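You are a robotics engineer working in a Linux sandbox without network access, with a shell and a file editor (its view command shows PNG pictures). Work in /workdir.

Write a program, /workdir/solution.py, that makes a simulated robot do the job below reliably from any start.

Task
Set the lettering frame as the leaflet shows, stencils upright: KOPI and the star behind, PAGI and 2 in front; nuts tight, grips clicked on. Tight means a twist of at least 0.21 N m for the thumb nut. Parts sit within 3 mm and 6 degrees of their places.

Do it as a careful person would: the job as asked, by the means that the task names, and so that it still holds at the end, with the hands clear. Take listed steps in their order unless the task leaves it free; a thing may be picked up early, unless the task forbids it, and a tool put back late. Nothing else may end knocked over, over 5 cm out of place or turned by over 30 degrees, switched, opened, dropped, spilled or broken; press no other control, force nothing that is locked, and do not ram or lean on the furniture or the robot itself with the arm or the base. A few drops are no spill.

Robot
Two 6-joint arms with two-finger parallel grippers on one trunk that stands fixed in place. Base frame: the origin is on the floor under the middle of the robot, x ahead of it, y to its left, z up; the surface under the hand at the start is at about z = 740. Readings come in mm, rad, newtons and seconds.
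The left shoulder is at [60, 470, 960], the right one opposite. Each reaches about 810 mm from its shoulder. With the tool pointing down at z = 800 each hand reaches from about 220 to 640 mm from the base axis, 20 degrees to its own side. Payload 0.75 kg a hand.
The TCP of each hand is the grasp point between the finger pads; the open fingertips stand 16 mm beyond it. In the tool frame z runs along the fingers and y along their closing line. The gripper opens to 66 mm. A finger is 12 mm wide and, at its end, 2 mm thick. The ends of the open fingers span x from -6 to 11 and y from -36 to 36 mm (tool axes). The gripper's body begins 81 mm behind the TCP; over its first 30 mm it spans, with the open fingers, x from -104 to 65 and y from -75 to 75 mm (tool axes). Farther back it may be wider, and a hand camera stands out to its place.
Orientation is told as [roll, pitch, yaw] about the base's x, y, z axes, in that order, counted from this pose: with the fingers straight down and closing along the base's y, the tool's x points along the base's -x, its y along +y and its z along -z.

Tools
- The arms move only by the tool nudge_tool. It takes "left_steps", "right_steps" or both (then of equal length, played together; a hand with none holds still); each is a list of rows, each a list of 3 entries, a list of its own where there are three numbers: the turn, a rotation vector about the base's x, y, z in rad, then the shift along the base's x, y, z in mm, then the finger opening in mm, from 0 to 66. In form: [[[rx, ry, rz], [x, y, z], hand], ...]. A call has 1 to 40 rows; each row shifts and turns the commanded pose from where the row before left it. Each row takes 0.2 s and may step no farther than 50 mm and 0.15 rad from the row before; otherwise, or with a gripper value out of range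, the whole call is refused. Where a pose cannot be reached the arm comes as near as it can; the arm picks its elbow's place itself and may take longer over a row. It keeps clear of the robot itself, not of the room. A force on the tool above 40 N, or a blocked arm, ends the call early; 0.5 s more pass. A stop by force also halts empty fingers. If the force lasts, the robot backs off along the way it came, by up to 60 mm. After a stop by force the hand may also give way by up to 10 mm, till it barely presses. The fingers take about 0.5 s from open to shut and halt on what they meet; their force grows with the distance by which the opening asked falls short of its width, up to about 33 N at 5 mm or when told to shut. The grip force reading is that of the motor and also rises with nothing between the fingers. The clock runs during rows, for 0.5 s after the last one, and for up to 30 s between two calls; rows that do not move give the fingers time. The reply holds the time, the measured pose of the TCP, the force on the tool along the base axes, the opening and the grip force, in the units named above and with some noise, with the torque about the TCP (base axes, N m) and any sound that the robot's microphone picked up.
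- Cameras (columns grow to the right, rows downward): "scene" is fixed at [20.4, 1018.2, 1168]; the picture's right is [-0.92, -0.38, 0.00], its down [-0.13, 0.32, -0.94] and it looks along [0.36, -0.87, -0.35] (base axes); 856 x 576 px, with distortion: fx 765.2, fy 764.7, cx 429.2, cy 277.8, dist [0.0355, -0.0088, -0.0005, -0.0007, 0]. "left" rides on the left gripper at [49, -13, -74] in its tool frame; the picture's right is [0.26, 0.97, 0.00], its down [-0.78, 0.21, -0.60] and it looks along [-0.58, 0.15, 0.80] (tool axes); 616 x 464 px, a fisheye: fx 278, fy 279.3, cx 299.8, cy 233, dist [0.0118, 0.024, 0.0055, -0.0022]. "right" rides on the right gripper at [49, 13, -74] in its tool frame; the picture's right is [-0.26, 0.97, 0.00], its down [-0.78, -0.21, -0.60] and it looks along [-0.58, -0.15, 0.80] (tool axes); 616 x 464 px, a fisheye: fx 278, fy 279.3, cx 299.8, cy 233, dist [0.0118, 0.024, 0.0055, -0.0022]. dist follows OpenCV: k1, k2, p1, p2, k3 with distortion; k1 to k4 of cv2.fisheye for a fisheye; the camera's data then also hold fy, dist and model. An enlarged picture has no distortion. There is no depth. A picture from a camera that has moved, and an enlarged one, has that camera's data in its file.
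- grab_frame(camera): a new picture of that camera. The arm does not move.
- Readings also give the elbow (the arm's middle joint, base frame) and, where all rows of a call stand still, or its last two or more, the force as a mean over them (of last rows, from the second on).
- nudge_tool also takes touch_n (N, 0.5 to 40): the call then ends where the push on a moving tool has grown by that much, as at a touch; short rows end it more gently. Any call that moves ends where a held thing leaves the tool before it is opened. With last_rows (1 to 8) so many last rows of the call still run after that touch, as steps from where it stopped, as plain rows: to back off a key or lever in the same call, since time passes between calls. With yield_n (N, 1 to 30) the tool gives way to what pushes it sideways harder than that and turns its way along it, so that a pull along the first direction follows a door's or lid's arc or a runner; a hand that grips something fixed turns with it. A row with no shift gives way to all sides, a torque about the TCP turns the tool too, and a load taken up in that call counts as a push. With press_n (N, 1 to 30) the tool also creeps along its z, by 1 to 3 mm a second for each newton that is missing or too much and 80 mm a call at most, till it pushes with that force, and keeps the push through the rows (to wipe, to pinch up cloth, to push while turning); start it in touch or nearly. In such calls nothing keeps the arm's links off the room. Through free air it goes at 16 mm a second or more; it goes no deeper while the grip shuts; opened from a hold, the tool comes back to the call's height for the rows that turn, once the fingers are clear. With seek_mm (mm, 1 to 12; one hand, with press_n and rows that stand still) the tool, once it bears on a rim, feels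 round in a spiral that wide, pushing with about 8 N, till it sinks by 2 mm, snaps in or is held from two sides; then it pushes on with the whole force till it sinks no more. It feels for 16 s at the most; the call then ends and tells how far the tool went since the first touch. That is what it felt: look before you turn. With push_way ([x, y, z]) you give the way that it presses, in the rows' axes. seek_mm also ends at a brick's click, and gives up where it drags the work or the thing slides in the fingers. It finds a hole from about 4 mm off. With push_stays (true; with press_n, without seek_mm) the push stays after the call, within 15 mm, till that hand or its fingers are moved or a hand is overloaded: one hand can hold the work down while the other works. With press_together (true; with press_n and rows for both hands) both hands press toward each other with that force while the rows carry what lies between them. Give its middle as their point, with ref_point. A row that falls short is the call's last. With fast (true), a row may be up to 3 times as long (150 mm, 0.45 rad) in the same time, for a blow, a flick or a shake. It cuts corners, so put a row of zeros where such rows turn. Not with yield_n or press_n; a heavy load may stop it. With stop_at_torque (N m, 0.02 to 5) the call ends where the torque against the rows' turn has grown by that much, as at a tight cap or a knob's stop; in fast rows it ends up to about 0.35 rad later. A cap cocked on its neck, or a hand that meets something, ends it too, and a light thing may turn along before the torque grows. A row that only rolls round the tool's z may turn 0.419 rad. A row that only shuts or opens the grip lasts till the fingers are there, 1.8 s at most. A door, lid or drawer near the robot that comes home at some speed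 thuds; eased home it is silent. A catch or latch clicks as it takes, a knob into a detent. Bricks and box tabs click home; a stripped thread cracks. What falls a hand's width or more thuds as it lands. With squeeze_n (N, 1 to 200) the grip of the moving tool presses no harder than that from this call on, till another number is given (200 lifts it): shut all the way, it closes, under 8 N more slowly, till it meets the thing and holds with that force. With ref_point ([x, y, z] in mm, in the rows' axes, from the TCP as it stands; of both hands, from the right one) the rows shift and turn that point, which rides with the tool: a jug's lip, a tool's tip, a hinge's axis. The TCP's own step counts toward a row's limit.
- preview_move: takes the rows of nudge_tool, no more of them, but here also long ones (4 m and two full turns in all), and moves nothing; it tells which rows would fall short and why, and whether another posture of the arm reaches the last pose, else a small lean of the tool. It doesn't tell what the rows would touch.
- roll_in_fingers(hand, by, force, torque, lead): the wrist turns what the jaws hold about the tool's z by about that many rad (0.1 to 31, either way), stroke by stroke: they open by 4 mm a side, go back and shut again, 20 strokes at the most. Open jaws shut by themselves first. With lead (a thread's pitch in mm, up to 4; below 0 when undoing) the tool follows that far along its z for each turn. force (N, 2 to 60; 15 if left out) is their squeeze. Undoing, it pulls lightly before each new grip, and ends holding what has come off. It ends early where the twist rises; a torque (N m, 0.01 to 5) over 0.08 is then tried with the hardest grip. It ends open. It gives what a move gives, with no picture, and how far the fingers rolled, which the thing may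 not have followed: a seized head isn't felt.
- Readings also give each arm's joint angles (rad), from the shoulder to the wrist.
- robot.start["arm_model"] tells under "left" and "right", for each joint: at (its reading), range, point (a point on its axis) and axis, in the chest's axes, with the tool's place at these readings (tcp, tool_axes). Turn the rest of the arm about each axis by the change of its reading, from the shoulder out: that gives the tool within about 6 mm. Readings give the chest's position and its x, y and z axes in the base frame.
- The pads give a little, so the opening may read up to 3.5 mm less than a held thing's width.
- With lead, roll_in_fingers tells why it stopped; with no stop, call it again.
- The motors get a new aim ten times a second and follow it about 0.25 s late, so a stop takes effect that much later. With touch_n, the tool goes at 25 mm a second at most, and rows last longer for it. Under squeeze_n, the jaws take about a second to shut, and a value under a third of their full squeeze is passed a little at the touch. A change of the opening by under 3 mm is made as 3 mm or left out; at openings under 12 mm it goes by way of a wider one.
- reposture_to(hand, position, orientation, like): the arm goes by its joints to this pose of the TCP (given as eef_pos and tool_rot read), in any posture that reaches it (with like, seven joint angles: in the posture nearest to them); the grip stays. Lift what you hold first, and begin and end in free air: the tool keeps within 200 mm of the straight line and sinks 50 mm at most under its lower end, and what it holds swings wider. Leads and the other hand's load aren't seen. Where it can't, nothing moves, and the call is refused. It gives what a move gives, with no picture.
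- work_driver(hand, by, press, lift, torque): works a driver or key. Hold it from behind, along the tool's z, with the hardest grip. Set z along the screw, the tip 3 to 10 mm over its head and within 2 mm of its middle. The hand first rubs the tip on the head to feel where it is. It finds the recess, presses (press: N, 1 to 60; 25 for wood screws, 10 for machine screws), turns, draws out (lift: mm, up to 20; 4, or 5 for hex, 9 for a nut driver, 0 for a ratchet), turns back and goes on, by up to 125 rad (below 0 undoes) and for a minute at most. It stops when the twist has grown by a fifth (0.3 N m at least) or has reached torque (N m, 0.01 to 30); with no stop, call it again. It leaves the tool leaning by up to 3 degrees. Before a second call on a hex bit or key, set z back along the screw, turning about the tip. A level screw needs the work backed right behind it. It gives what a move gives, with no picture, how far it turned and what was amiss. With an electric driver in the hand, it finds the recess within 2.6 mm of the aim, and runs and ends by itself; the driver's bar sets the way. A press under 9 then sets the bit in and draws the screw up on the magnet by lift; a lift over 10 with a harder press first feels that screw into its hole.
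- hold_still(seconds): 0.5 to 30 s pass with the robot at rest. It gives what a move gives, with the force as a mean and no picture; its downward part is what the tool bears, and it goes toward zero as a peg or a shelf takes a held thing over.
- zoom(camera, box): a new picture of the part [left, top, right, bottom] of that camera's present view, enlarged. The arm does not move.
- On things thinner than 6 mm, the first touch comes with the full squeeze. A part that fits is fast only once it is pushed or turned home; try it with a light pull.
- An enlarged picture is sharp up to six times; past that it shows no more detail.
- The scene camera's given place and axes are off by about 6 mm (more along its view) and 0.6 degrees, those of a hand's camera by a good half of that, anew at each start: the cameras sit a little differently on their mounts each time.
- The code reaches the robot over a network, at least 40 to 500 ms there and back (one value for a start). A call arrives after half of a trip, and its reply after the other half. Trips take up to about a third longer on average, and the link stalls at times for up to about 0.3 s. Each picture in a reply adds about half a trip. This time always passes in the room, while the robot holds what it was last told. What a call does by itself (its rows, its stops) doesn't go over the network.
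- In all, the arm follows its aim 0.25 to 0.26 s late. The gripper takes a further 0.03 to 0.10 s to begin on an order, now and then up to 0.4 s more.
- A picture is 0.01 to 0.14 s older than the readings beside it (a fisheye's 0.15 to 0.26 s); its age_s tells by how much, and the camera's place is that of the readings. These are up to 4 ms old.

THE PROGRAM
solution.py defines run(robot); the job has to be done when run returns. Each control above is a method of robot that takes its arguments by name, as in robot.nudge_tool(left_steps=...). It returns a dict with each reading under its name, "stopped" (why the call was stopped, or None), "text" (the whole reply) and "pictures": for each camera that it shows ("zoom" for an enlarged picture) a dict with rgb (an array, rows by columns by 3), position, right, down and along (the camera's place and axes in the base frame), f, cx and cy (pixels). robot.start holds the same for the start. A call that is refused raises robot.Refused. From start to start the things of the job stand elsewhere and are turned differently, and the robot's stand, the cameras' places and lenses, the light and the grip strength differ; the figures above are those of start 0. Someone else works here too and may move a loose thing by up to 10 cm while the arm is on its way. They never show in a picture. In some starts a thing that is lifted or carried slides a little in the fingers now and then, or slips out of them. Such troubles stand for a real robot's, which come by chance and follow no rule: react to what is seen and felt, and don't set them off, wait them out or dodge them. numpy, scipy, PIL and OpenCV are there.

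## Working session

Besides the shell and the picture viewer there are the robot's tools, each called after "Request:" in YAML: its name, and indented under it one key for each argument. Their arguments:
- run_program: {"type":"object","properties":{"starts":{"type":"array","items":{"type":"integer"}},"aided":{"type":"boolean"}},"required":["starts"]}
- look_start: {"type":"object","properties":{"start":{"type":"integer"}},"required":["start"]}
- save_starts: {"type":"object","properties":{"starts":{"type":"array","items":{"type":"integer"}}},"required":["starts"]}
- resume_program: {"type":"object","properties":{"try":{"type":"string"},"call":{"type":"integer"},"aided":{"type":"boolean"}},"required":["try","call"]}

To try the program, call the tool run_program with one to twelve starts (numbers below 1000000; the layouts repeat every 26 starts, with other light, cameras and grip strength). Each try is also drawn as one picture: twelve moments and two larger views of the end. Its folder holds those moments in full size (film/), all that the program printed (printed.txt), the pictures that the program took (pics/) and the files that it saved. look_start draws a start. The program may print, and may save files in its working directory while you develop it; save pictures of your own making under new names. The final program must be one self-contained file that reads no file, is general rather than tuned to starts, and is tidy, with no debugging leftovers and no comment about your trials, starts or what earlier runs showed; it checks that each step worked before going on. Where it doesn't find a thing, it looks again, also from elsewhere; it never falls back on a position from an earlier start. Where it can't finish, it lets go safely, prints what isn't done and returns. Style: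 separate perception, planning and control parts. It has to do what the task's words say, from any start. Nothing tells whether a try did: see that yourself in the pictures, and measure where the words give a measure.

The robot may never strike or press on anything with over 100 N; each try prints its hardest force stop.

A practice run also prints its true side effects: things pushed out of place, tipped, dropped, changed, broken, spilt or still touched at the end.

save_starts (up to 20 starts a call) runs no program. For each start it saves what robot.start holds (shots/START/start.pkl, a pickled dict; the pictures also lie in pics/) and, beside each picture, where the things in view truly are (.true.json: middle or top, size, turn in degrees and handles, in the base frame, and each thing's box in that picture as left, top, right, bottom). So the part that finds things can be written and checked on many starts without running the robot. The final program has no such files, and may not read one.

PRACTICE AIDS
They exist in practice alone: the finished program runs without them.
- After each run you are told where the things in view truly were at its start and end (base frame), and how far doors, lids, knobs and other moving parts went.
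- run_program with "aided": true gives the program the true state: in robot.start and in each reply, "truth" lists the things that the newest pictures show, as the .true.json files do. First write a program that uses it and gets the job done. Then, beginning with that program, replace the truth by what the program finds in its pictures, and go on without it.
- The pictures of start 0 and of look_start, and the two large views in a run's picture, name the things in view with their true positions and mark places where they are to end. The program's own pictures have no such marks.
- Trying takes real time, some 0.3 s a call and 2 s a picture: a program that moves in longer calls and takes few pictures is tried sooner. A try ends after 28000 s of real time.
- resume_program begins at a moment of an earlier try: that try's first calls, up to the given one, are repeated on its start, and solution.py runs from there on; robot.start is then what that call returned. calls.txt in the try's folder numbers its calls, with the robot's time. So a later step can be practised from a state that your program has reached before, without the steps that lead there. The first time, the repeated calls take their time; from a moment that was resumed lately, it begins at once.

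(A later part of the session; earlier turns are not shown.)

```bash
cd /workdir; cat src/e_kinematics.py src/h_arm.py
```

```text
# =====================================================================================
# Planning: kinematics
# =====================================================================================

TOOL_DOWN = np.diag([-1.0, 1.0, -1.0])


def tool_axes(yaw, tilt=0.0, lean=0.0):
    """Fingers down and closing along heading(yaw + 90 deg), then tilted about the closing line.

    A positive tilt swings the fingertips toward heading(yaw) and lowers the camera's side;
    lean then swings them sideways, toward heading(yaw + 90 deg).
    """
    return turn(Z * yaw) @ turn(X * lean) @ turn(-Y * tilt) @ TOOL_DOWN


def tool_angles(T):
    """Yaw, tilt and lean of a tool's pose."""
    yaw, lean, tilt = Rotation.from_matrix(T[:3, :3] @ TOOL_DOWN).as_euler("ZXY")
    return np.array([yaw, -tilt, lean])


class Kinematics:
    """One arm's chain: waist, shoulder, elbow and a roll-pitch-roll wrist."""

    def __init__(self, model, chest):
        used = [i for i, (low, high) in enumerate(model["range"]) if high > low]
        self.used = used
        self.rest = np.array(model["at"])[used]
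        self.limits = np.array(model["range"])[used]
        self.points = np.array(model["point"])[used] + chest
        self.axes = unit(np.array(model["axis"])[used])
        u, _, v = np.linalg.svd(np.array(model["tool_axes"]).T)
        self.rest_tool = pose(np.array(model["tcp"]) + chest, u @ v)
        self.shoulder, elbow, wrist = self.points[1], self.points[2], self.points[4]
        self.upper, self.fore = norm(elbow - self.shoulder), norm(wrist - elbow)
        self.wrist_in_tool = apply(inverse(self.rest_tool), wrist)
        rise = np.arccos((elbow - self.shoulder)[2] / self.upper)
        self.shoulder_zero = rise - self.rest[1]
        self.elbow_zero = np.arccos((wrist - elbow)[2] / self.fore) - rise - self.rest[2]
        self.waist_zero = np.arctan2(*(wrist - self.shoulder)[1::-1]) - self.axes[0, 2] * self.rest[0]

    def forward(self, q):
        """The tool's pose, and the Jacobian of its shift and turn."""
        T, axes, points = np.eye(4), [], []
        for axis, point, angle in zip(self.axes, self.points, np.asarray(q) - self.rest):
            axes.append(T[:3, :3] @ axis)
            points.append(apply(T, point))
            T = T @ swung(np.eye(4), point, axis * angle)
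        T = T @ self.rest_tool
        return T, np.c_[np.cross(axes, T[:3, 3] - np.array(points)), axes].T

    def wrist(self, T):
        """From the shoulder to the wrist, for one tool pose or an array of them."""
        return T[..., :3, :3] @ self.wrist_in_tool + T[..., :3, 3] - self.shoulder

    def azimuth(self, T):
        offset = self.wrist(T)
        return np.arctan2(offset[..., 1], offset[..., 0])

    def spare_reach(self, T, errors):
        """How much farther out, level, the wrist could go from this pose, given the joints' errors."""
        x, y, z = np.moveaxis(self.wrist(T), -1, 0)
        lowest = self.limits[1, 1] + errors[1] + self.shoulder_zero
        bend = self.limits[2, 0] + errors[2] + self.elbow_zero
        longest = norm((self.upper + self.fore * np.cos(bend), self.fore * np.sin(bend)))
        drop = self.upper * np.cos(lowest) - z
        farthest = np.where(drop > -self.fore * np.cos(lowest + bend),
                            self.upper * np.sin(lowest) + np.sqrt(np.maximum(self.fore ** 2 - drop ** 2, 0)),
                            np.sqrt(np.maximum(longest ** 2 - z ** 2, 0)))
        return farthest - np.hypot(x, y)

    def solve(self, T):
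        """Joint angles, elbow up and wrist bent down, for a pose within reach (or an array of poses)."""
        offset, azimuth = self.wrist(T), self.azimuth(T)
        span = np.linalg.norm(offset, axis=-1)
        bend = np.arccos(np.clip((span ** 2 - self.upper ** 2 - self.fore ** 2) / (2 * self.upper * self.fore), -1, 1))
        rise = (np.arccos(offset[..., 2] / span)
                - np.arctan2(self.fore * np.sin(bend), self.upper + self.fore * np.cos(bend)))
        cos, sin, slope = np.cos(azimuth)[..., None], np.sin(azimuth)[..., None], (rise + bend)[..., None]
        # The tool's axes, as seen from the forearm.
        outward, across = cos * T[..., 0, :3] + sin * T[..., 1, :3], cos * T[..., 1, :3] - sin * T[..., 0, :3]
        along = np.sin(slope) * outward + np.cos(slope) * T[..., 2, :3]
        under = np.cos(slope) * outward - np.sin(slope) * T[..., 2, :3]
        hand = np.sign(self.axes[0, 2])
        return np.stack([hand * wrap(azimuth - self.waist_zero), rise - self.shoulder_zero, bend - self.elbow_zero,
                         hand * np.arctan2(across[..., 2], under[..., 2]), np.arccos(np.clip(along[..., 2], -1, 1)),
                         hand * np.arctan2(along[..., 1], -along[..., 0])], -1)

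    def spare_turn(self, T):
        """The least room that the wrist's joints have left, its stretched pose counting as a limit."""
        twist, pitch, roll = np.moveaxis(self.solve(T)[..., 3:], -1, 0)
        return np.minimum.reduce([1.75 - np.abs(twist), self.limits[4, 1] - pitch, pitch - 0.2,
                                  self.limits[5, 1] - np.abs(roll)])


# =====================================================================================
# Control: the arms
# =====================================================================================

OPEN = 66.0
JOINT_STIFFNESS = np.array([75, 265, 235, 58, 125, 9]) * 1e3      # N mm / rad
JOINT_JITTER = np.array([2, 3.5, 5.5, 2.4, 4.5, 3.2]) * 1e-3


class Trouble(Exception):
    """A step did not work."""


class OutOfReach(Trouble):
    """No hand gets to where a step needs it."""


class Link:
    """The calls to the robot, and its newest readings."""

    def __init__(self, robot):
        self.robot, self.readings, self.snaps = robot, robot.start, 0

    def call(self, name, **arguments):
        try:
            self.readings = getattr(self.robot, name)(**arguments)
        except self.robot.Refused as refusal:
            raise Trouble(f"the robot refused a call ({refusal})") from refusal
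        sounds = [line for line in self.readings["text"].splitlines() if line.startswith("heard")]
        self.snaps += any("snap" in line or "click" in line for line in sounds)
        if sounds: say('  ',sounds,'t',self.readings['time']) #DEV
        return self.readings

    def pose(self, side):
        angles = Rotation.from_euler("xyz", self.readings[side + "_tool_rot"])
        return pose(self.readings[side + "_eef_pos"], angles.as_matrix() @ TOOL_DOWN)

    def picture(self, side):
        return self.robot.grab_frame(camera=side)["pictures"][side]

    def zoom(self, side, pixels):
        """An enlarged picture of the square around these pixels."""
        low, high = pixels.min(0), pixels.max(0)
        half = np.clip((high - low).max() / 2, 50, 200)
        middle = np.clip((low + high) / 2, half, np.array([615, 463]) - half)
        corners = np.r_[middle - half, middle + half].astype(int).tolist()
        return self.robot.zoom(camera=side, box=corners)["pictures"]["zoom"]


class Lag:
    """Learns how far the tool's reading trails its aim.

    The parts are an offset between the aim and the robot's own command (6), each joint's friction against
    its last turn (6) and the sag under the weight of the arm and of the hand (7).
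    """

    def __init__(self, chain, reading):
        self.chain, self.way = chain, np.zeros(6)
        self.state = np.r_[0, 0, -7, turn_vector(TOOL_DOWN.T @ reading[:3, :3]),
                           np.array([2.2, 16.4, 6.5, 2.8, 3.9, 3, 3, 16, -22, 2, 0, 14, 2.7]) * 1e-3]
        self.covariance = np.diag(np.r_[3, 3, 4, np.array([10, 10, 5, 1, 4, 2, 1, 1.5, 1, 5, 5, 6, 3, 2, 4, 2]) * 1e-3] ** 2)

    def slopes(self, q):
        tool, jacobian = self.chain.forward(q)
        wrist = (carried_over(tool[:3, :3] @ self.chain.wrist_in_tool) @ jacobian)[2] / 500
        upper = np.eye(6)[1] * np.sin(q[1] + self.chain.shoulder_zero)
        joints = np.c_[np.diag(self.way), np.diag(wrist)[:, 1:3], upper, np.diag(jacobian[2] / 200 - 2.5 * wrist)[:, 1:5]]
        return np.c_[block_diag(np.eye(3), tool[:3, :3]), jacobian @ joints], jacobian

    def expect(self, q, step=0):
        """The lag at these joint angles, reached by this step."""
        self.way = np.clip(self.way + step / 0.004, -1, 1)
        return self.slopes(q)[0] @ self.state

    def forget(self, shift, angle):
        self.covariance[:6, :6] += np.linalg.inv(spread(shift, angle))

    def learn(self, q, lag):
        self.forget(0.15, 0.0005)
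        slopes, jacobian = self.slopes(q)
        noise = jacobian * JOINT_JITTER ** 2 @ jacobian.T + np.linalg.inv(spread(0.2, 0.0005))
        surprise = lag - slopes @ self.state
        if surprise @ np.linalg.solve(slopes @ self.covariance @ slopes.T + noise, surprise) > 45:
            say('  SURPRISE',surprise*[1,1,1,57,57,57]) #DEV
            self.forget(norm(surprise[:3]) + 0.1, norm(surprise[3:]) + 0.001)
        gain = self.covariance @ slopes.T @ np.linalg.inv(slopes @ self.covariance @ slopes.T + noise)
        self.state += gain @ surprise
        self.covariance -= gain @ slopes @ self.covariance


def paced(poses, shift, angle):
    """Poses along a path, evenly spaced and no farther apart than this, easing in and out."""
    steps = [gap(b, a) for a, b in zip(poses, poses[1:])]
    marks = np.r_[0, np.cumsum([max(norm(s[:3]) / shift, norm(s[3:]) / angle, 1e-6) for s in steps])]
    count = int(marks[-1]) + 1
    weights = np.r_[0.5, np.ones(count - 1), 0.5] if count > 2 else np.ones(count)
    spaced = []
    for mark in np.cumsum(weights) / weights.sum() * marks[-1]:
        k = min(np.searchsorted(marks, mark), len(steps)) - 1
        spaced.append(moved(poses[k], steps[k] * min((mark - marks[k]) / (marks[k + 1] - marks[k]), 1)))
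    return spaced


class Arm:
    """Moves one hand to true poses; its joints are soft, so it aims past them by what it trails."""

    def __init__(self, link, calibration, side):
        self.link, self.calibration, self.side = link, calibration, side
        self.chain, self.aim, self.asked = calibration.chains[side], link.pose(side), OPEN
        self.lag = Lag(self.chain, self.aim)
        self.load, self.grip, self.width = None, None, 0    # the part held, the tool's pose in its axes, its width
        self.source = None                                  # the tool's pose where it took that part

    @property
    def reading(self):
        return self.link.pose(self.side)

    @property
    def joints(self):
        return self.chain.solve(self.reading)

    @property
    def tool(self):
        return self.calibration.tool(self.side, self.reading)

    @property
    def opening(self):
        return self.link.readings[self.side + "_opening"]

    @property
    def force(self):
        return np.array(self.link.readings[self.side + "_contact_force"])

    @property
    def moment(self):
        return np.array(self.link.readings[self.side + "_moment"])

    def yielding(self, q, lever):
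        """The tool's step for each newton that pushes it down at this lever from the TCP."""
        jacobian = self.chain.forward(q)[1]
        return -jacobian @ ((carried_over(lever) @ jacobian)[2] / JOINT_STIFFNESS)

    def resting_twist(self):
        """The torque about the vertical once the arm has come to rest."""
        return np.mean([self.link.call("hold_still", seconds=0.5)[self.side + "_moment"][2] for _ in range(2)])

    def send(self, aims, openings, **options):
        """Plays the aims as rows; returns why the robot stopped early, or None."""
        rows = []
        for aim, opening in zip(aims, openings):
            step = gap(aim, self.aim)
            count = int(max(norm(step[:3]) / 49, norm(step[3:]) / 0.148)) + 1
            rows += [[(step[3:] / count).tolist(), (step[:3] / count).tolist(), float(opening)]] * count
            self.aim, self.asked = aim, opening
        for first in range(0, len(rows), 40):
            stopped = self.link.call("nudge_tool", **{self.side + "_steps": rows[first:first + 40]}, **options)["stopped"]
            ALOG.append(dict(side=self.side,aim=self.aim,reading=self.reading,way=self.lag.way.copy(),state=self.lag.state.copy(),force=self.force,moment=self.moment,opening=self.opening,stopped=stopped,t=self.link.readings['time'],n=len(rows),load=self.load is not None,learn=False)) #DEV
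            if stopped:
                say('  stopped:',stopped[:200]) #DEV
                self.lose_aim()
                return stopped
        return None

    def lose_aim(self):
        """After the robot has changed its command by itself."""
        self.aim = moved(self.reading, self.lag.expect(self.joints))
        self.lag.forget(8, 0.03)

    def aims(self, tools, push=0.0):
        """What to command so that the tool goes through these poses, its pads bearing down with this force."""
        aims, before = [], self.joints
        for tool in tools:
            reading = self.calibration.reading(self.side, tool)
            q = self.chain.solve(reading)
            aims.append(moved(reading, self.lag.expect(q, q - before) + push * self.yielding(q, tool[:3, :3] @ PAD)))
            before = q
        return aims

    def follow(self, tools, opening=None, speed=40, free=True, push=0.0, start=None, **options):
        """Goes through the poses; free tells that the hand will touch nothing."""
        path = [self.tool if start is None else start] + list(tools)
        aims = self.aims(paced(path, speed, min(speed / 250, 0.14)), push)
        stopped = self.send(aims, [self.asked if opening is None else opening] * len(aims), **options)
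        miss = gap(self.tool, tools[-1])
        if not stopped and (norm(miss[3:]) > 12 * DEG or free and norm(miss[:3]) > 25):
            say('  FELL SHORT',miss*[1,1,1,57,57,57]) #DEV
            self.lose_aim()
            return "fell short"
        if free and not stopped:
            self.lag.learn(self.joints, gap(self.aim, self.reading))
            ALOG[-1]['learn']=True;ALOG[-1]['err']=gap(self.tool,tools[-1]) #DEV
        return stopped

    def settle(self, tool, side=1.0, height=2.0, angle=1.0 * DEG, tries=8):
        """Goes to a pose close by and corrects itself till it is this near; returns why it was stopped, or None."""
        wide_misses = 0
        for attempt in range(tries):
            miss = gap(self.tool, tool)
            if max(norm(miss[:2]) / side, abs(miss[2]) / height, norm(miss[3:]) / angle) < 1 + 0.1 * attempt:
                break
            if attempt > 1 and norm(miss[:3]) > 7:
                self.lag.forget(8, 0.03)
                wide_misses += 1
                say('  BLOCKED?',wide_misses,miss[:3],self.force) #DEV
                if wide_misses > 2 or self.force @ unit(miss[:3]) > 5:
                    return "blocked"
            stopped = self.follow([tool], speed=12)
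            if stopped:
                return stopped
        return None

    def drag(self, tool):
        """Goes level to a pose against the friction of what the hand holds, aiming past it by what it falls short."""
        start, end = self.tool, tool
        for _ in range(4):
            stopped = self.follow([end], speed=6, free=False, start=start)
            miss = gap(tool, self.tool) * (1, 1, 0, 0, 0, 1)
            say('  dragged',miss*[1,1,1,57,57,57],self.force,self.opening) #DEV
            start, end = end, moved(end, miss)
            if stopped or norm(miss[:2]) < 4 or norm(gap(end, tool)[:2]) > 45:
                break
        self.follow([self.tool], free=False)

    def press(self, point, force, floor):
        """Bears down at a point, step by step up to this force, till a snap is heard or the tool sinks to the floor."""
        start, snaps, offset = self.tool, self.link.snaps, np.zeros(6)
        give = self.yielding(self.joints, point - start[:3, 3])
        for push in np.arange(3, force, min(3 / abs(give[2]), 2)):
            stopped = self.send(self.aims([moved(start, give * push + offset)]), [self.asked])
            say('   press %.0f z%.1f'%(push,self.tool[2,3]-floor),gap(start,self.tool)[:2],self.force,self.opening) #DEV
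            if stopped or self.link.snaps > snaps or self.tool[2, 3] < floor:
                break
            offset[:2] += gap(start, self.tool)[:2] / 2
        self.follow([self.tool], free=False)

    def fingers(self, opening, **options):
        return self.send([self.aim], [opening], **options)
ALOG=[] #DEV
```

```bash
cd /workdir; cat src/i_work3.py src/z_dev.py dev/tail.py
```

```text
# =====================================================================================
# Control: nuts and grips
# =====================================================================================

TIGHT, TWIST = 0.21, 0.32            # N m: the twist that is asked of a nut, and the twist that it is given


class Stud:
    """A stud of the frame, and what is known of the nut on it."""

    def __init__(self, x, y):
        self.x, self.y = x, y
        self.clear()

    def clear(self):
        self.nut, self.engaged, self.tight = None, False, False
        self.height, self.yaw = NUT_START, 0.0
        self.felt = np.zeros(3)      # where the hand feels the stud, from where the camera sees it
        self.unseen = 0              # strokes since the camera last saw the nut
        self.free_runs = []          # the fingers' opening and the twist's reading while the nut ran freely

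    def place(self, height=None):
        return flat_pose(self.x, self.y, self.height if height is None else height, self.yaw)

    def wind(self, angle):
        self.yaw -= angle
        self.height -= LEAD * angle / (2 * np.pi)


class Fitter(Handler):
    """Puts parts over the frame's studs and pins, turns them and presses them home."""

    def __init__(self, robot):
        super().__init__(robot)
        self.pull = 0            # how far toward the robot the frame is to stand during the work

    @property
    def workplace(self):
        return self.origin @ pose((-self.pull, 0, 0))

    @staticmethod
    def give(arm, force):
        """About how far the hand has to aim below what it touches to press with this force."""
        return force * (norm((arm.tool[:3, 3] - arm.chain.shoulder)[:2]) / 600) ** 2

    def sight_post(self, arm, rims, place):
        """Looks closely at the part in the hand and at the stud or pin that is to take it.

        Returns the tool's pose at which the part's bore meets the post's tip, and the way in which the camera saw that.
        """
        def foot():
            return apply(self.scene.frame.T, (*place[:2, 3], 0))

        def meeting():
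            part = self.on_frame(place)
            return moved(part @ arm.grip, foot() + top - apply(part, Z * arm.load.shape.corners[:, 2].min()))

        top, mount = Z * rims[0][1], self.calibration.mount(arm.side)
        self.travel(arm, sighting_pose(self.reach(arm), moved(meeting(), 20 * Z), mount, arm.load.shape, arm.grip, foot() + top))
        view = self.picture(arm)
        if view.contrary:
            raise Trouble("the frame is not where it was")
        held = apply(arm.tool @ inverse(arm.grip), 1.1 * arm.load.shape.corners)
        close = self.close_up(arm, view, np.r_[held, foot() + top + 10 * np.array([X, Y, -X, -Y])])
        before=arm.grip #DEV
        arm.grip, merit = self.sight.fit_grip(close, arm.load, arm.grip)
        d=gap(inverse(arm.grip),inverse(before));say('  grip',round(merit,2),d[:3],d[3:]/DEG,'view',len(VLOG)-1,view.placed,round(view.share,2),view.count) #DEV
        if merit < 0.3:
            raise Trouble("the part does not sit in the fingers as it was taken")
        shift = self.sight.fit_post(close, rims, foot())
        shift = np.zeros(3) if shift is None else shift + gap(arm.tool, view.T @ inverse(view.mount))[:3]
        return moved(meeting(), shift), unit(foot() + top - view.at)

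    def feel_for_stud(self, arm, stud):
        """Taps the nut in the hand on a stud till its bore drops over the tip; returns the tool's pose there.

        The first tap lands beside the bore and tells the tip's height. Each miss makes its surroundings less likely.
        """
        level, ray = self.sight_post(arm, STUD_RIMS, stud.place())
        mouth = apply(inverse(arm.grip), Z * NUT.corners[:, 2].min())
        tip, grid = apply(level, mouth), level_grid((-5, 5), (-5, 5), 0, 0.25)
        aim, drift, tops = 5.5 * unit(level[:3, 1] * (1, 1, 0)), np.zeros(3), []
        for _ in range(12):
            self.steady(arm, moved(level, aim - drift + 9 * Z), 0.6, 4.0)
            over = apply(arm.tool, mouth) - tip
            self.move(arm, [moved(level, aim - drift - (4 + self.give(arm, 5)) * Z)], speed=5, free=False)
            landed = apply(arm.tool, mouth) - tip
            say('  tap',aim[:2],over,landed,arm.force) #DEV
            if tops and landed[2] < np.median(tops) - 2.2:
                return moved(level, landed)
            if not tops:
                likely = np.exp(-0.5 * ((grid - ray * np.clip(landed[2], -2, 2) / ray[2])[..., :2] ** 2).sum(-1) / 1.2 ** 2)
                likely += 0.02
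            likely *= 1 - 0.9 * ramp(np.linalg.norm((grid - landed)[..., :2], axis=-1), 1.8, 0.8)
            tops.append(landed[2])
            drift += ((landed - over) * (1, 1, 0) - drift) / (len(tops) + 0.5)
            aim = grid[np.unravel_index(ndimage.gaussian_filter(likely, 4).argmax(), likely.shape)]
        raise Trouble("the nut does not go over its stud")

    def start_nut(self, arm, stud):
        """Sets the nut in the hand on the stud's tip and turns it into the thread."""
        tool = self.feel_for_stud(arm, stud)
        middle = (tool @ inverse(arm.grip))[:3, 3]
        arm.follow([swung(tool, middle, -Z * angle) for angle in np.linspace(0, FLAT, 6)], speed=25, free=False, push=3.5)
        say('  nut turned',gap(arm.tool@inverse(arm.grip),pose(middle))[:3],arm.force,'felt',middle - self.on_frame(stud.place(NUT_START))[:3, 3]) #DEV
        stud.nut = arm.load
        self.book(arm, stud, FLAT)
        self.release(arm)

    def check_nut(self, stud):
        """Looks whether the nut is about as far down as its turns tell; False if it is not seen on its stud."""
        for distance in (120, 165):
            views = self.inspect(stud.place(), distance)
            probes = [Body(NUT, self.on_frame(stud.place(height) @ flat_pose(0, 0, 0, yaw)))
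                      for height in (stud.height, stud.height + 3.5, NUT_START) for yaw in (0, FLAT / 2)]
            with self.scene.without(stud.nut):
                merits = [refit(probe, views, self.scene, spread(2, (2 * DEG, 2 * DEG, 8 * DEG))) for probe in probes]
            miss = self.miss(probes[np.argmax(merits)], stud.place())
            say('  nut seen',np.array(merits)*100,miss*[1,1,1,57,57,57],'view',len(VLOG)-1,'slide',self.calibration.state[SLIDE]*[1,1,57]) #DEV
            if max(merits) > 0.5 and norm(miss[:2]) < 5:
                if miss[2] > 3.5 and not stud.tight:
                    stud.height = min(stud.height + miss[2], NUT_START)
                    self.scene.fitted[stud.nut] = stud.place()
                stud.engaged |= stud.height < NUT_START - 3.5
                return True
        return False

    def swing_for(self, stud):
        with self.scene.without(stud.nut):
            swing = plan_swing(self.on_frame(stud.place(NUT_Z))[:3, 3], self.reaches, Room(self.scene))
        if swing is None:
            raise OutOfReach("no hand can turn the nut")
        say('swing',swing.side,round(swing.tilt/DEG),round(swing.span/DEG)) #DEV
        return self.arms[swing.side], swing

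    def middle(self, stud):
        return self.on_frame(stud.place())[:3, 3] + stud.felt

    def arc(self, stud, swing, start, end):
        return [swing.tool(self.middle(stud), angle) for angle in np.linspace(start, end, int(abs(end - start) / 0.14) + 2)]

    def sight_nut(self, arm, stud):
        """Looks where a nut is, and how it is turned, from the open hand over it."""
        self.calibration.loosen_frame(2.5, 1.2 * DEG)
        before, view = self.middle(stud), self.picture(arm)
        if view.contrary:
            raise Trouble("the frame is not where it was")
        nut = self.on_frame(stud.place())
        probes = [Body(NUT, pose(nut[:3, 3] if view.placed else before, nut[:3, :3] @ turn(Z * yaw))) for yaw in (0, FLAT / 2)]
        with self.scene.without(stud.nut):
            merits = [refit(probe, [view], self.scene, spread((4, 4, 0.7), np.array([1, 1, 10]) * DEG), starts=2)
                      for probe in probes]
        miss = gap(probes[np.argmax(merits)].T, nut)
        if max(merits) > 0.55:
            stud.felt = (miss + gap(arm.tool, view.T @ inverse(view.mount)))[:3] * (1, 1, 0)
            stud.yaw += wrap(miss[5], FLAT)
        elif view.placed:
            stud.felt = np.zeros(3)
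        stud.unseen = 0
        say('  sighted',np.array(merits)*100,miss*[1,1,1,57,57,57],'change',self.middle(stud)-before,'view',len(VLOG)-1,view.placed,'slide',self.calibration.state[SLIDE]*[1,1,57]) #DEV

    def open_on_nut(self, arm, stud, swing):
        """Brings the open fingers to a nut's flats near the start of the swing; returns how far into the swing that is."""
        def first():
            return wrap(swing.first - yaw_of(self.on_frame(stud.place())) - FLAT / 2 + 0.1, FLAT) + FLAT / 2 - 0.1

        def tool(rise=0):
            return swing.tool(self.middle(stud) + rise * Z, first())

        if norm(apply(arm.tool, PAD) - self.middle(stud)) > 14:
            stud.felt = np.zeros(3)
            self.travel(arm, tool(20), NUT_OPENING)
            self.sight_nut(arm, stud)
            self.steady(arm, tool(16), 2.0, 5.0, 3 * DEG)
        else:
            self.move(arm, self.arc(stud, swing, wrap(swing.first - tool_angles(arm.tool)[0] - np.pi / 2) + np.pi / 2, first()))
            if stud.unseen >= 4:
                self.sight_nut(arm, stud)
        self.steady(arm, tool(), 1.2, 1.5, 1.5 * DEG)
        return first()

    def grasp_nut(self, arm, stud, swing):
        """Shuts the fingers on a nut's flats; if the strokes have worked the frame away, drags it back by the nut first."""
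        for may_drag in (True, False):
            first = self.open_on_nut(arm, stud, swing)
            arm.fingers(0)
            if not 24 < arm.opening < 32:
                raise Trouble("the fingers did not close on the nut")
            start, way = arm.tool, ((self.workplace @ stud.place())[:3, 3] - self.middle(stud)) * (1, 1, 0)
            if not may_drag or stud.unseen or norm(way) < 12:
                stud.unseen += 1
                return first
            arm.drag(moved(start, way))
            self.put_frame(dragged(self.scene.frame.T, self.middle(stud), gap(arm.tool, start)[:3] * (1, 1, 0)))
            stud.unseen = 4
            arm.fingers(NUT_OPENING)

    def turn_nut(self, arm, stud, swing, start, end, **options):
        """Turns the hand with the nut, bearing down so that the frame stays; returns the angle and why it stopped."""
        before = tool_angles(arm.tool)[0]
        stopped = arm.follow(self.arc(stud, swing, start, end), free=False, push=3, **options)
        if arm.opening < 20:
            raise Trouble("the nut has left the fingers")
        return wrap(before - tool_angles(arm.tool)[0] - np.pi / 2) + np.pi / 2, stopped

    def book(self, arm, stud, angle):
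        """Notes the turn of a nut that lies flat in the fingers, and has gone about this far."""
        stud.wind(angle + wrap(yaw_of(self.on_frame(stud.place())) - tool_angles(arm.tool)[0] - angle, FLAT))
        self.scene.fitted[stud.nut] = stud.place()

    def run_down(self, stud, height):
        """Turns a nut down to this height, or till it bears; True if it is then about on the plate."""
        arm, swing = self.swing_for(stud)
        stopped = None
        while stud.height > height + 0.05 and not stopped:
            first = self.grasp_nut(arm, stud, swing)
            before, centre = arm.tool, self.middle(stud)
            last = min(swing.span, first + (stud.height - height) / LEAD * 2 * np.pi)
            angle, stopped = self.turn_nut(arm, stud, swing, first, last, speed=30, stop_at_torque=0.3)
            self.book(arm, stud, angle)
            if not stopped:
                stud.free_runs.append((arm.opening, arm.moment[2]))
                stud.felt[:2] += np.clip(axis_shift(before, arm.tool, centre), -2, 2)
            say('  stroke %3.0f %3.0f w%.1f h%.2f'%(first/DEG,angle/DEG,arm.opening,stud.height),'miss',gap(arm.tool,self.arc(stud,swing,last,last)[0])[:3],'felt',stud.felt[:2],'F',arm.force,'Mz %.2f'%arm.moment[2],'t',self.link.readings['time']) #DEV
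            arm.fingers(NUT_OPENING)
        self.move(arm, [moved(arm.tool, 25 * Z)])
        self.check_nut(stud)
        return stud.height < height + (3 if stopped else 0.3)

    def bear_on(self, arm, stud, swing):
        """One stroke in small steps, till the twist is there or the hold gives; returns the twist and if it gave."""
        width, idle = np.median(stud.free_runs or [(27, 0.08)], axis=0)
        angle, step, most, square = self.grasp_nut(arm, stud, swing), 4 * DEG, 0.0, False
        spot, gave = apply(arm.tool, PAD), False
        stud.unseen += 3
        while angle < swing.span and most < TWIST and not gave:
            turned, stopped = self.turn_nut(arm, stud, swing, angle, angle + step, speed=15)
            angle += step
            twist = arm.moment[2] - np.clip(idle, 0.04, 0.1)
            if twist > TIGHT:
                twist = arm.resting_twist() - np.clip(idle, 0.04, 0.1)
            most = max(most, twist)
            if arm.opening < width + 0.6:
                self.book(arm, stud, turned * square)
                square = True
            gave = bool(stopped) or square and arm.opening > width + 0.8 or norm((apply(arm.tool, PAD) - spot)[:2]) > 7
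            step = 14 * DEG if twist < 0.12 and arm.opening < width + 0.3 else 4 * DEG
            say('   %3.0f h%.2f tw %.2f w%.1f'%(angle/DEG,stud.height,twist,arm.opening),apply(arm.tool,PAD)-spot,'gave'*int(gave)) #DEV
        arm.fingers(NUT_OPENING)
        return most, gave

    def tighten(self, stud):
        """Gives a nut its twist; returns how far it went."""
        arm, swing = self.swing_for(stud)
        top, best, slips = stud.height, 0.0, 0
        while best < TWIST and slips < 4 and stud.height > top - 1.5:
            twist, gave = self.bear_on(arm, stud, swing)
            best, slips = max(best, twist), slips + (gave or twist > TIGHT)
            if gave and best < TWIST:
                self.move(arm, [moved(arm.tool, 25 * Z)])
                self.inspect(stud.place())
        angle, stud.tight = (top - stud.height) / LEAD * 2 * np.pi, best > TIGHT + 0.03
        say('  TIGHTENED %.2f by %.0f slips %d'%(best,angle/DEG,slips),'t',self.link.readings['time']) #DEV
        if arm.tool[2, 3] < BOARD_Z + stud.height + 25:
            self.move(arm, [moved(arm.tool, 25 * Z)])
            self.check_nut(stud)
        return angle

    def put_on_pin(self, arm, seat):
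        """Sets the grip in the hand over its pin and presses it as hard as the fingers hold.

        A miss may swivel it between the pads, so each try begins with a new look.
        """
        snaps = self.link.snaps
        for aside in (0 * X, 0 * X, 1.5 * X, -1.5 * X, 1.5 * Y, -1.5 * Y):
            level = moved(self.sight_post(arm, PIN_RIMS, seat)[0], aside)
            self.steady(arm, moved(level, 7 * Z), 0.6, 3.0)
            over=gap(arm.tool,level)[:3] #DEV
            stopped = arm.follow([moved(level, -3 * Z)], speed=4, free=False)
            mid=gap(arm.tool,level)[:3] #DEV
            stopped = stopped or arm.follow([moved(level, -4.5 * Z)], free=False, push=4)
            say('  pin',aside[:2],over,mid,gap(arm.tool,level)[:3],arm.force) #DEV
            if self.link.snaps == snaps and not stopped and gap(arm.tool, level)[2] < -2:
                arm.press(self.on_frame(seat)[:3, 3], 22, (self.on_frame(seat) @ arm.grip)[2, 3] - 3)
            if self.link.snaps > snaps or gap(arm.tool, level)[2] < -5:
                self.release(arm)
                return
            self.move(arm, [moved(arm.tool, 15 * Z)], speed=8)
            self.calibration.loosen_frame()
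        raise Trouble("the grip does not go over its pin")

    def push_home(self, knob, force):
        """Presses on the top of a grip with the shut fingers."""
        top = apply(knob.T, Z * KNOB.corners[:, 2].max())
        arm, tool = self.reach_for(poking_tools(top + 3 * Z), 0)
        arm.press(top, force, tool[2, 3] - 12)
        self.move(arm, [moved(tool, 25 * Z)])
def say(*a): #DEV
    with np.printoptions(precision=1,suppress=True,linewidth=200): SAID.append(' '.join(str(x) for x in a)) #DEV
def angs(T): return (tool_angles(T)/DEG).round().astype(int) #DEV
SAID=[];VLOG=[] #DEV
def logview(j,v): #DEV
    d={k:getattr(v,k,None) for k in ('T','told','side','opening','grip','placed','share','count','step','reading','chi')};d.update(load=v.load and v.load.name,frame=j.scene.frame.T.copy(),bench=j.scene.bench.T.copy(),carried=[b.T for b in v.carried],t=j.link.readings['time'],parts=[(b.name,b.T.copy()) for b in j.scene.parts],clamped=j.scene.frame.shape is not FRAME);VLOG.append(d) #DEV
    if not v.placed and v.count>25 or v.chi>25: say('  [%d]'%(len(VLOG)-1),v.side,'ok' if v.placed else 'NOT PLACED',round(v.share,2),v.count,round(v.chi),v.step[:3],v.step[3:6]/DEG) #DEV
import pickle,traceback,sys,io,os
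def _named():
    G=globals();D={k:v for k,v in G.items() if isinstance(v,Shape) or isinstance(v,type) and v.__module__==Job.__module__}
    return D
def checkpoint(j,name):
    D={id(v):k for k,v in _named().items()}
    j.calibration.loosen_frame(1e-3,1e-5)
    for b in j.scene.bodies+[a.load for a in j.arms.values() if a.load]: b.__dict__.pop('outlines',None)
    class P(pickle.Pickler):
        def persistent_id(s,o):
            if o is j.link: return 'link'
            return D.get(id(o))
    P(open(name+'.ckpt','wb')).dump(j);say('CHECKPOINT',name,'t',j.link.readings['time'])
def restore(robot,path):
    D=_named();D['link']=Link(robot)
    class U(pickle.Unpickler):
        def persistent_load(s,k): return D[k]
    j=U(open(path,'rb')).load()
    if not hasattr(j,'pull'):
        j.pull=0;j.origin=j.scene.bench.T
        for s in j.studs: s.unseen=0
    return j
def dump():
    pickle.dump(dict(A=ALOG,V=VLOG),open('log.pkl','wb'));open('said.txt','w').write('\n'.join(SAID)+'\n')
import collections;LOGF=collections.deque(maxlen=0)
RESUME=None;FROM=0;UNTIL=9
def main(j):
    for k,(name,step) in list(enumerate(j.steps()))[FROM:UNTIL]:
        j.work_through(step);say('DONE',name);checkpoint(j,'s%d'%(k+1));dump()
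def run(robot):
    j=restore(robot,RESUME) if RESUME else Job(robot)
    try: main(j);print('OK',end=' ')
    except Exception as e:
        say(traceback.format_exc()[-1500:]);print('FAILED',repr(e)[:150],[s[5:] for s in SAID if s.startswith('DONE')][-1:])
    try: j.leave()
    except Exception as e: say(traceback.format_exc()[-1500:]);print('LEAVE FAILED')
    print('troubles',sum(s.startswith('TROUBLE') for s in SAID),'bugs',sum('BUG' in s for s in SAID),'MB',__import__('resource').getrusage(0).ru_maxrss//1024);dump()
def st(j,arm,tag,ref):
    g=gap(arm.tool@inverse(arm.grip),ref);say(tag,g[:3],(g[3:]/DEG).round(),'lag',gap(arm.aim,arm.reading)[:3],'F',arm.force,'M',arm.moment.round(2)*100,arm.opening)
def zoomat(j,arm,p,r,name):
    v=j.picture(arm);c=v.project(p);b=[int(c[0]-r),int(c[1]-r),int(c[0]+r),int(c[1]+r)]
    z=j.link.robot.zoom(camera=arm.side,box=b)['pictures']['zoom'];pickle.dump((z,v.T,v.told,j.scene.frame.T),open(name+'.pkl','wb'))
def brief(r): return [l for l in r['text'].split('\n') if not l.startswith(('left_','right_','chest'))]
```

```bash
cd /workdir; cat src/d_sight.py src/d_calibration.py
```

```text
# =====================================================================================
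# Perception: the hands' cameras
# =====================================================================================

class Scene:
    """What is known of the things on the bench."""

    def __init__(self):
        self.frame, self.bench = Body(FRAME, np.eye(4), "frame"), Body(BENCH, np.eye(4), "bench")
        self.parts, self.kept_free = [], []
        self.fitted = {}      # the parts that are on the frame, with their poses in its axes

    def put_frame(self, T):
        self.frame.T = T
        for part, place in self.fitted.items():
            part.T = T @ place

    @property
    def loose(self):
        return [part for part in self.parts if part not in self.fitted]

    @property
    def clamped(self):
        return any(part.shape is PLATE for part in self.fitted)

    @property
    def fixtures(self):
        return [self.frame, self.bench]

    @property
    def bodies(self):
        return self.fixtures + self.parts

    @contextlib.contextmanager
    def without(self, *parts):
        before, self.parts = self.parts, [part for part in self.parts if part not in parts]
        try:
            yield
        finally:
            self.parts = before + [part for part in self.parts if part not in before]


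class Sight:
    """Turns the hands' pictures into views whose poses are known against the bench."""

    def __init__(self, calibration, scene):
        self.calibration, self.scene, self.calibrated = calibration, scene, set()

    def view(self, picture, hand, opening, load=None, grip=None):
        view = View(picture)
        view.side, view.opening, view.load, view.grip, view.placed = hand, opening, load, grip, False
        view.reading = view.told @ inverse(self.calibration.told_mounts[hand])
        self.predict(view)
        return view

    def predict(self, view):
        """Puts the view and the frame where the calibration expects them; returns the covariance of that."""
        (view.T, frame), slopes, noise = self.calibration.expect_view(view.side, view.reading)
        self.scene.put_frame(frame)
        view.mount = self.calibration.mount(view.side)
        tool = inverse(view.mount)
        view.carried = hand_bodies(tool, view.opening)
        if view.load:
            view.carried.append(Body(view.load.shape, tool @ inverse(view.grip)))
        return self.calibration.doubt(slopes, noise)

    @staticmethod
    def enlarged(picture, view):
        """The view of an enlarged picture that was taken from the same place as this view."""
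        close = View(picture)
        step = inverse(view.told) @ close.told
        close.T, close.mount = view.T @ step, view.mount @ step
        close.carried = [Body(body.shape, inverse(step) @ body.T) for body in view.carried]
        return close

    def find_frame(self, view):
        """Localises a view of a hand that is not yet calibrated; True if the frame was found."""
        for x, y, yaw in flat_guesses([view], FRAME, BOARD_Z + FRAME_TOP, (250, 800), (-400, 600),
                                      np.arange(-30, 31, 5) * DEG, 3):
            seen = flat_pose(x, y, BOARD_Z, yaw)
            if not self.calibrated:
                self.calibration.bench = self.scene.bench.T = seen
            if self.localise(view, self.calibration.frame @ inverse(seen)):
                self.calibrated.add(view.side)
                return True
        return False

    def follow_frame(self, view):
        """Looks for a frame that has slid far from where it was; True if the view shows it."""
        before = self.calibration.frame
        shape, level = (PLATE, PLATE_Z + 5) if self.scene.clamped else (FRAME, FRAME_TOP)
        xs, ys = before[:2, 3, None] + (-330, 330)
        for x, y, yaw in flat_guesses([view], shape, BOARD_Z + level, xs, ys, np.arange(-45, 46, 5) * DEG, 3):
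            self.calibration.put_frame(flat_pose(x, y, BOARD_Z, yaw), 5, 2 * DEG)
            if self.localise(view):
                return True
        self.calibration.put_frame(before, 5, 2 * DEG)
        self.predict(view)
        return False

    def localise(self, view, hint=np.eye(4), learn=True):
        """Fits a view to the frame and the bench and lets the calibration learn from it; True if it fits."""
        scene = self.scene
        doubt = self.predict(view)
        expected = [view.T, scene.frame.T]
        vague = np.sqrt((np.diag(doubt)[3:6] + (np.diag(doubt)[:3] + np.diag(doubt)[6:9]) / 250 ** 2).max())
        best, landmarks = None, scene.fixtures + [part for part in scene.fitted if part.shape is PLATE]
        for wide in (False, True) if vague < 0.5 * DEG else (True,):
            view.T = hint @ expected[0]
            scene.put_frame(expected[1])
            information = np.linalg.inv(doubt * (4 if wide and vague < 0.5 * DEG else 1))
            if wide:
                angle = np.clip(2.5 * vague, 2 * DEG, 8 * DEG)
                aim_view(view, landmarks, scene.bodies, angle, np.linspace(-angle, angle, 5) / 2)
            outlines, remaining = fit([(view, body) for body in landmarks], [view, scene.frame], expected, information,
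                                      scene.bodies, (8, 5, 5, 4, 2.5) if wide else (4, 2.5), list(scene.fitted))
            share, count = agreement(outlines)
            step = np.r_[gap(view.T, expected[0]), gap(scene.frame.T, expected[1])]
            least_share, least_count = (0.65, 150 if vague > 2 * DEG else 40 if share > 0.82 else 60) if wide else (0.55, 30)
            good = share > least_share and count > least_count and step @ information @ step < 60
            if not best and not wide or good and (not best or count > 1.15 * best[0]): view.share, view.step, view.count, view.chi, view.outlines, view.wide = share, step, count, step @ information @ step, outlines, wide #DEV
            if not hasattr(view,'share'): view.share, view.step, view.count, view.chi, view.outlines, view.wide = share, step, count, step @ information @ step, outlines, wide #DEV
            if good and (not best or count > 1.15 * best[0]):
                best = count, [view.T, scene.frame.T], information, remaining
            if share > 0.8 or count < 60 * share:
                break
        view.placed = best is not None
        view.contrary = not view.placed and share < 0.35 and sum(map(len, outlines)) > 100
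        if best and learn:
            self.calibration.learn(functools.partial(self.calibration.expect_view, view.side, view.reading), *best[1:])
        self.predict(view)
        if best:
            view.T = best[1][0]
        return view.placed

    def fit_mount(self, view):
        """Learns the camera's place on the hand from the outline of the empty fingers."""
        expect = functools.partial(self.calibration.expect_mount, view.side)
        probe, hand = copy.copy(view), hand_bodies(np.eye(4), view.opening)
        (probe.T,), slopes, noise = expect()
        probe.carried, doubt = [], self.calibration.doubt(slopes, noise)
        reaches = (22, 14, 8, 4, 2.5) if np.trace(doubt[:3, :3]) > 4 else (5, 3, 2.5)
        information = np.linalg.inv(doubt)
        outlines, remaining = fit([(probe, tip) for tip in hand[:2]], [probe], [probe.T], information, hand, reaches,
                                  behind=METAL)
        view.mshare=[agreement([outline])[0] for outline in outlines] #DEV
        if min(agreement([outline])[0] for outline in outlines) > 0.76:
            self.calibration.learn(expect, [probe.T], information, remaining)

    def fit_grip(self, view, part, grip):
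        """The tool's pose in the axes of the part that it holds, as the view shows it, and the fit's merit.

        A part that does not fit as it was taken may have swivelled between the pads.
        """
        probe, tool = copy.copy(view), view.T @ inverse(view.mount)
        probe.carried = view.carried[:-1]
        axes = both(tool[:3, :3])
        information = axes @ spread((2.5, 1, 2.5), np.array([1.5, 5, 1.5]) * DEG) @ axes.T
        reaches = (12, 8, 4, 2.5) if view.fisheye else (24, 12, 6, 3)
        fits = []
        for swivel in np.array([0, 12, -12, 24, -24, 36, -36]) * DEG:
            held = Body(part.shape, tool @ swung(inverse(grip), PAD, Y * swivel))
            merit = refit(held, [probe], self.scene, information, reaches, METAL, 2 if swivel else 4)
            fits.append((merit - 0.1 * bool(swivel), inverse(held.T) @ tool))
            if not swivel or fits[-1][0]>=max(f[0] for f in fits): view.held=held #DEV
            if fits[0][0] > 0.5 or part.shape is PLATE:
                break
        if len(fits)>1: say('  swivels',np.array([f[0] for f in fits])*100) #DEV
        merit, seen = max(fits, key=lambda result: result[0])
        return (seen if merit > 0.42 else grip), merit

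    @staticmethod
    def fit_post(view, rims, foot):
        """How far a stud or pin with these rims truly stands from this foot, or None if the view does not show it."""
        ways = np.array([heading(angle) for angle in np.arange(0, 360, 10) * DEG])
        points = np.vstack([foot + radius * ways + height * Z for radius, height in rims])
        shown = view.visible(points, [])
        points, across = points[shown], 0.2 * np.tile(ways, (len(rims), 1))[shown]
        shifts = level_grid((-7, 7), (-7, 7), 0, 0.2).reshape(-1, 1, 3)
        outer, inner = (view.sample(view.blurred(1.0), view.project(points + shifts + side * across)) for side in (1, -1))
        steps = np.linalg.norm(outer - inner, axis=-1)
        scores = (steps / (steps + 0.1)).mean(1)
        say('  post',round(scores.max(),2),shifts[scores.argmax(),0]) #DEV
        return shifts[scores.argmax(), 0] if scores.max() > 0.45 else None


# =====================================================================================
# Perception: where the hands truly are
# =====================================================================================

HANDS = ("left", "right")
ARM_SPREAD = np.repeat([2 * DEG, 2 * DEG, 0.7 * DEG, 0.7 * DEG, 6, 0.3 * DEG, 5, 0.6 * DEG], 3)
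STANCE, SLIDE, STATES = slice(48, 51), slice(51, 54), 54
VIEW_NOISE = np.linalg.inv(spread(0.3, 0.1 * DEG))
FRAME_NOISE = np.linalg.inv(spread(0.03, 0.01 * DEG))


def carried_over(lever):
    """Turns a step of one point of a rigid body into the step of the point at this lever."""
    return np.block([[np.eye(3), -np.cross(np.eye(3), lever)], [np.zeros((3, 3)), np.eye(3)]])


def both(rotation):
    """A rotation that acts on a step's shift and on its turn."""
    return np.kron(np.eye(2), rotation)


class Calibration:
    """Estimates the errors in the motors' readings from what the cameras see.

    The bench stays where it was first seen. Each arm has joint offsets (6), joint sag (6), a step of
    its foot (6) and a step of its camera on the mount (6). Then come the robot's stance against the
    bench and the frame's slide on the board (x, y and yaw each).
    """

    def __init__(self, chains, mounts):
        self.chains, self.told_mounts, self.bench = chains, mounts, np.eye(4)
        self.slots = {hand: slice(24 * i, 24 * i + 24) for i, hand in enumerate(HANDS)}
        self.state = np.zeros(STATES)
        self.covariance = np.diag(np.r_[ARM_SPREAD, ARM_SPREAD, 40, 40, 10 * DEG, 0.1, 0.1, 0.03 * DEG] ** 2)
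        self.prior, self.sightings = (self.state, self.covariance), []

    def level_step(self, slot):
        x, y, yaw = self.state[slot]
        return moved(swung(np.eye(4), self.bench[:3, 3], Z * yaw), (x, y, 0))

    @property
    def stance(self):
        return self.level_step(STANCE)

    @property
    def frame(self):
        return self.level_step(SLIDE) @ self.bench

    def foot(self, hand):
        x = self.state[self.slots[hand]]
        return self.stance @ moved(swung(np.eye(4), self.chains[hand].shoulder, x[15:18]), x[12:15])

    def mount(self, hand):
        return moved(self.told_mounts[hand], self.state[self.slots[hand]][18:])

    def joint_errors(self, hand, jacobian):
        x = self.state[self.slots[hand]]
        return x[:6] - x[6:12] * jacobian[2] / 500

    def tool(self, hand, reading):
        """The true pose of a tool whose pose reads like this."""
        chain = self.chains[hand]
        q = chain.solve(reading)
        nominal, jacobian = chain.forward(q)
        return self.foot(hand) @ chain.forward(q + self.joint_errors(hand, jacobian))[0] @ inverse(nominal) @ reading

    def reading(self, hand, tool):
        """How the pose reads when the tool truly is here."""
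        to_arm = inverse(self.foot(hand))
        reading = to_arm @ tool
        for _ in range(3):
            reading = moved(reading, gap(to_arm @ tool, to_arm @ self.tool(hand, reading)))
        return reading

    def expect_view(self, hand, reading):
        """The poses of a camera and of the frame, how they move with the state, and their noise."""
        chain, tool = self.chains[hand], self.tool(hand, reading)
        camera = tool @ self.mount(hand)
        q, foot, stance = chain.solve(reading), self.foot(hand), self.stance
        jacobian = chain.forward(q)[1]
        joints = (carried_over(camera[:3, 3] - tool[:3, 3]) @ both(foot[:3, :3])
                  @ chain.forward(q + self.joint_errors(hand, jacobian))[1])
        slopes = np.zeros((12, STATES))
        slopes[:6, self.slots[hand]] = np.c_[
            joints, -joints * jacobian[2] / 500,
            carried_over(camera[:3, 3] - apply(foot, chain.shoulder)) @ both(stance[:3, :3]), both(tool[:3, :3])]
        slopes[:6, STANCE] = carried_over(camera[:3, 3] - apply(stance, self.bench[:3, 3]))[:, [0, 1, 5]]
        slopes[6:, SLIDE] = np.eye(6)[:, [0, 1, 5]]
        return [camera, self.frame], slopes, block_diag(VIEW_NOISE, FRAME_NOISE)

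    def expect_mount(self, hand):
        """The same for a camera's pose on its hand."""
        return [self.mount(hand)], np.eye(STATES)[self.slots[hand]][18:], VIEW_NOISE

    def doubt(self, slopes, noise):
        return slopes @ self.covariance @ slopes.T + noise

    def learn(self, expect, poses, information, remaining):
        """Takes in the poses that a picture gave, fitted with this information and left with this covariance."""
        expected, _, noise = expect()
        firmness = np.linalg.inv(remaining) - information
        pull = information @ np.concatenate([gap(a, b) for a, b in zip(poses, expected)])
        softening = np.linalg.inv(np.eye(len(pull)) + firmness @ noise)
        self.sightings.append((expect, poses, softening @ firmness, softening @ pull))
        for _ in range(2):
            H = np.linalg.inv(self.prior[1])
            g = H @ (self.prior[0] - self.state)
            for expect, poses, firmness, pull in self.sightings:
                expected, slopes, _ = expect()
                H += slopes.T @ firmness @ slopes
                g += slopes.T @ (pull + firmness @ np.concatenate([gap(a, b) for a, b in zip(poses, expected)]))
            self.covariance = np.linalg.inv(H)
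            self.state = self.state + self.covariance @ g

    def put_frame(self, T, shift, angle):
        """The frame has been slid to about this pose, and may have taken the board along a little."""
        self.state, self.covariance = self.state.copy(), self.covariance.copy()
        self.covariance[STANCE, STANCE] += np.diag([2, 2, 0.3 * DEG]) ** 2
        self.state[SLIDE] = *(T - self.bench)[:2, 3], wrap(yaw_of(T) - yaw_of(self.bench))
        self.loosen_frame(shift, angle)

    def loosen_frame(self, shift=1.5, angle=0.4 * DEG):
        """The frame was touched and may have slid by about this much."""
        self.covariance = (self.covariance + self.covariance.T) / 2
        self.covariance[SLIDE, SLIDE] += np.diag([shift, shift, angle]) ** 2
        self.prior, self.sightings = (self.state, self.covariance), []
```

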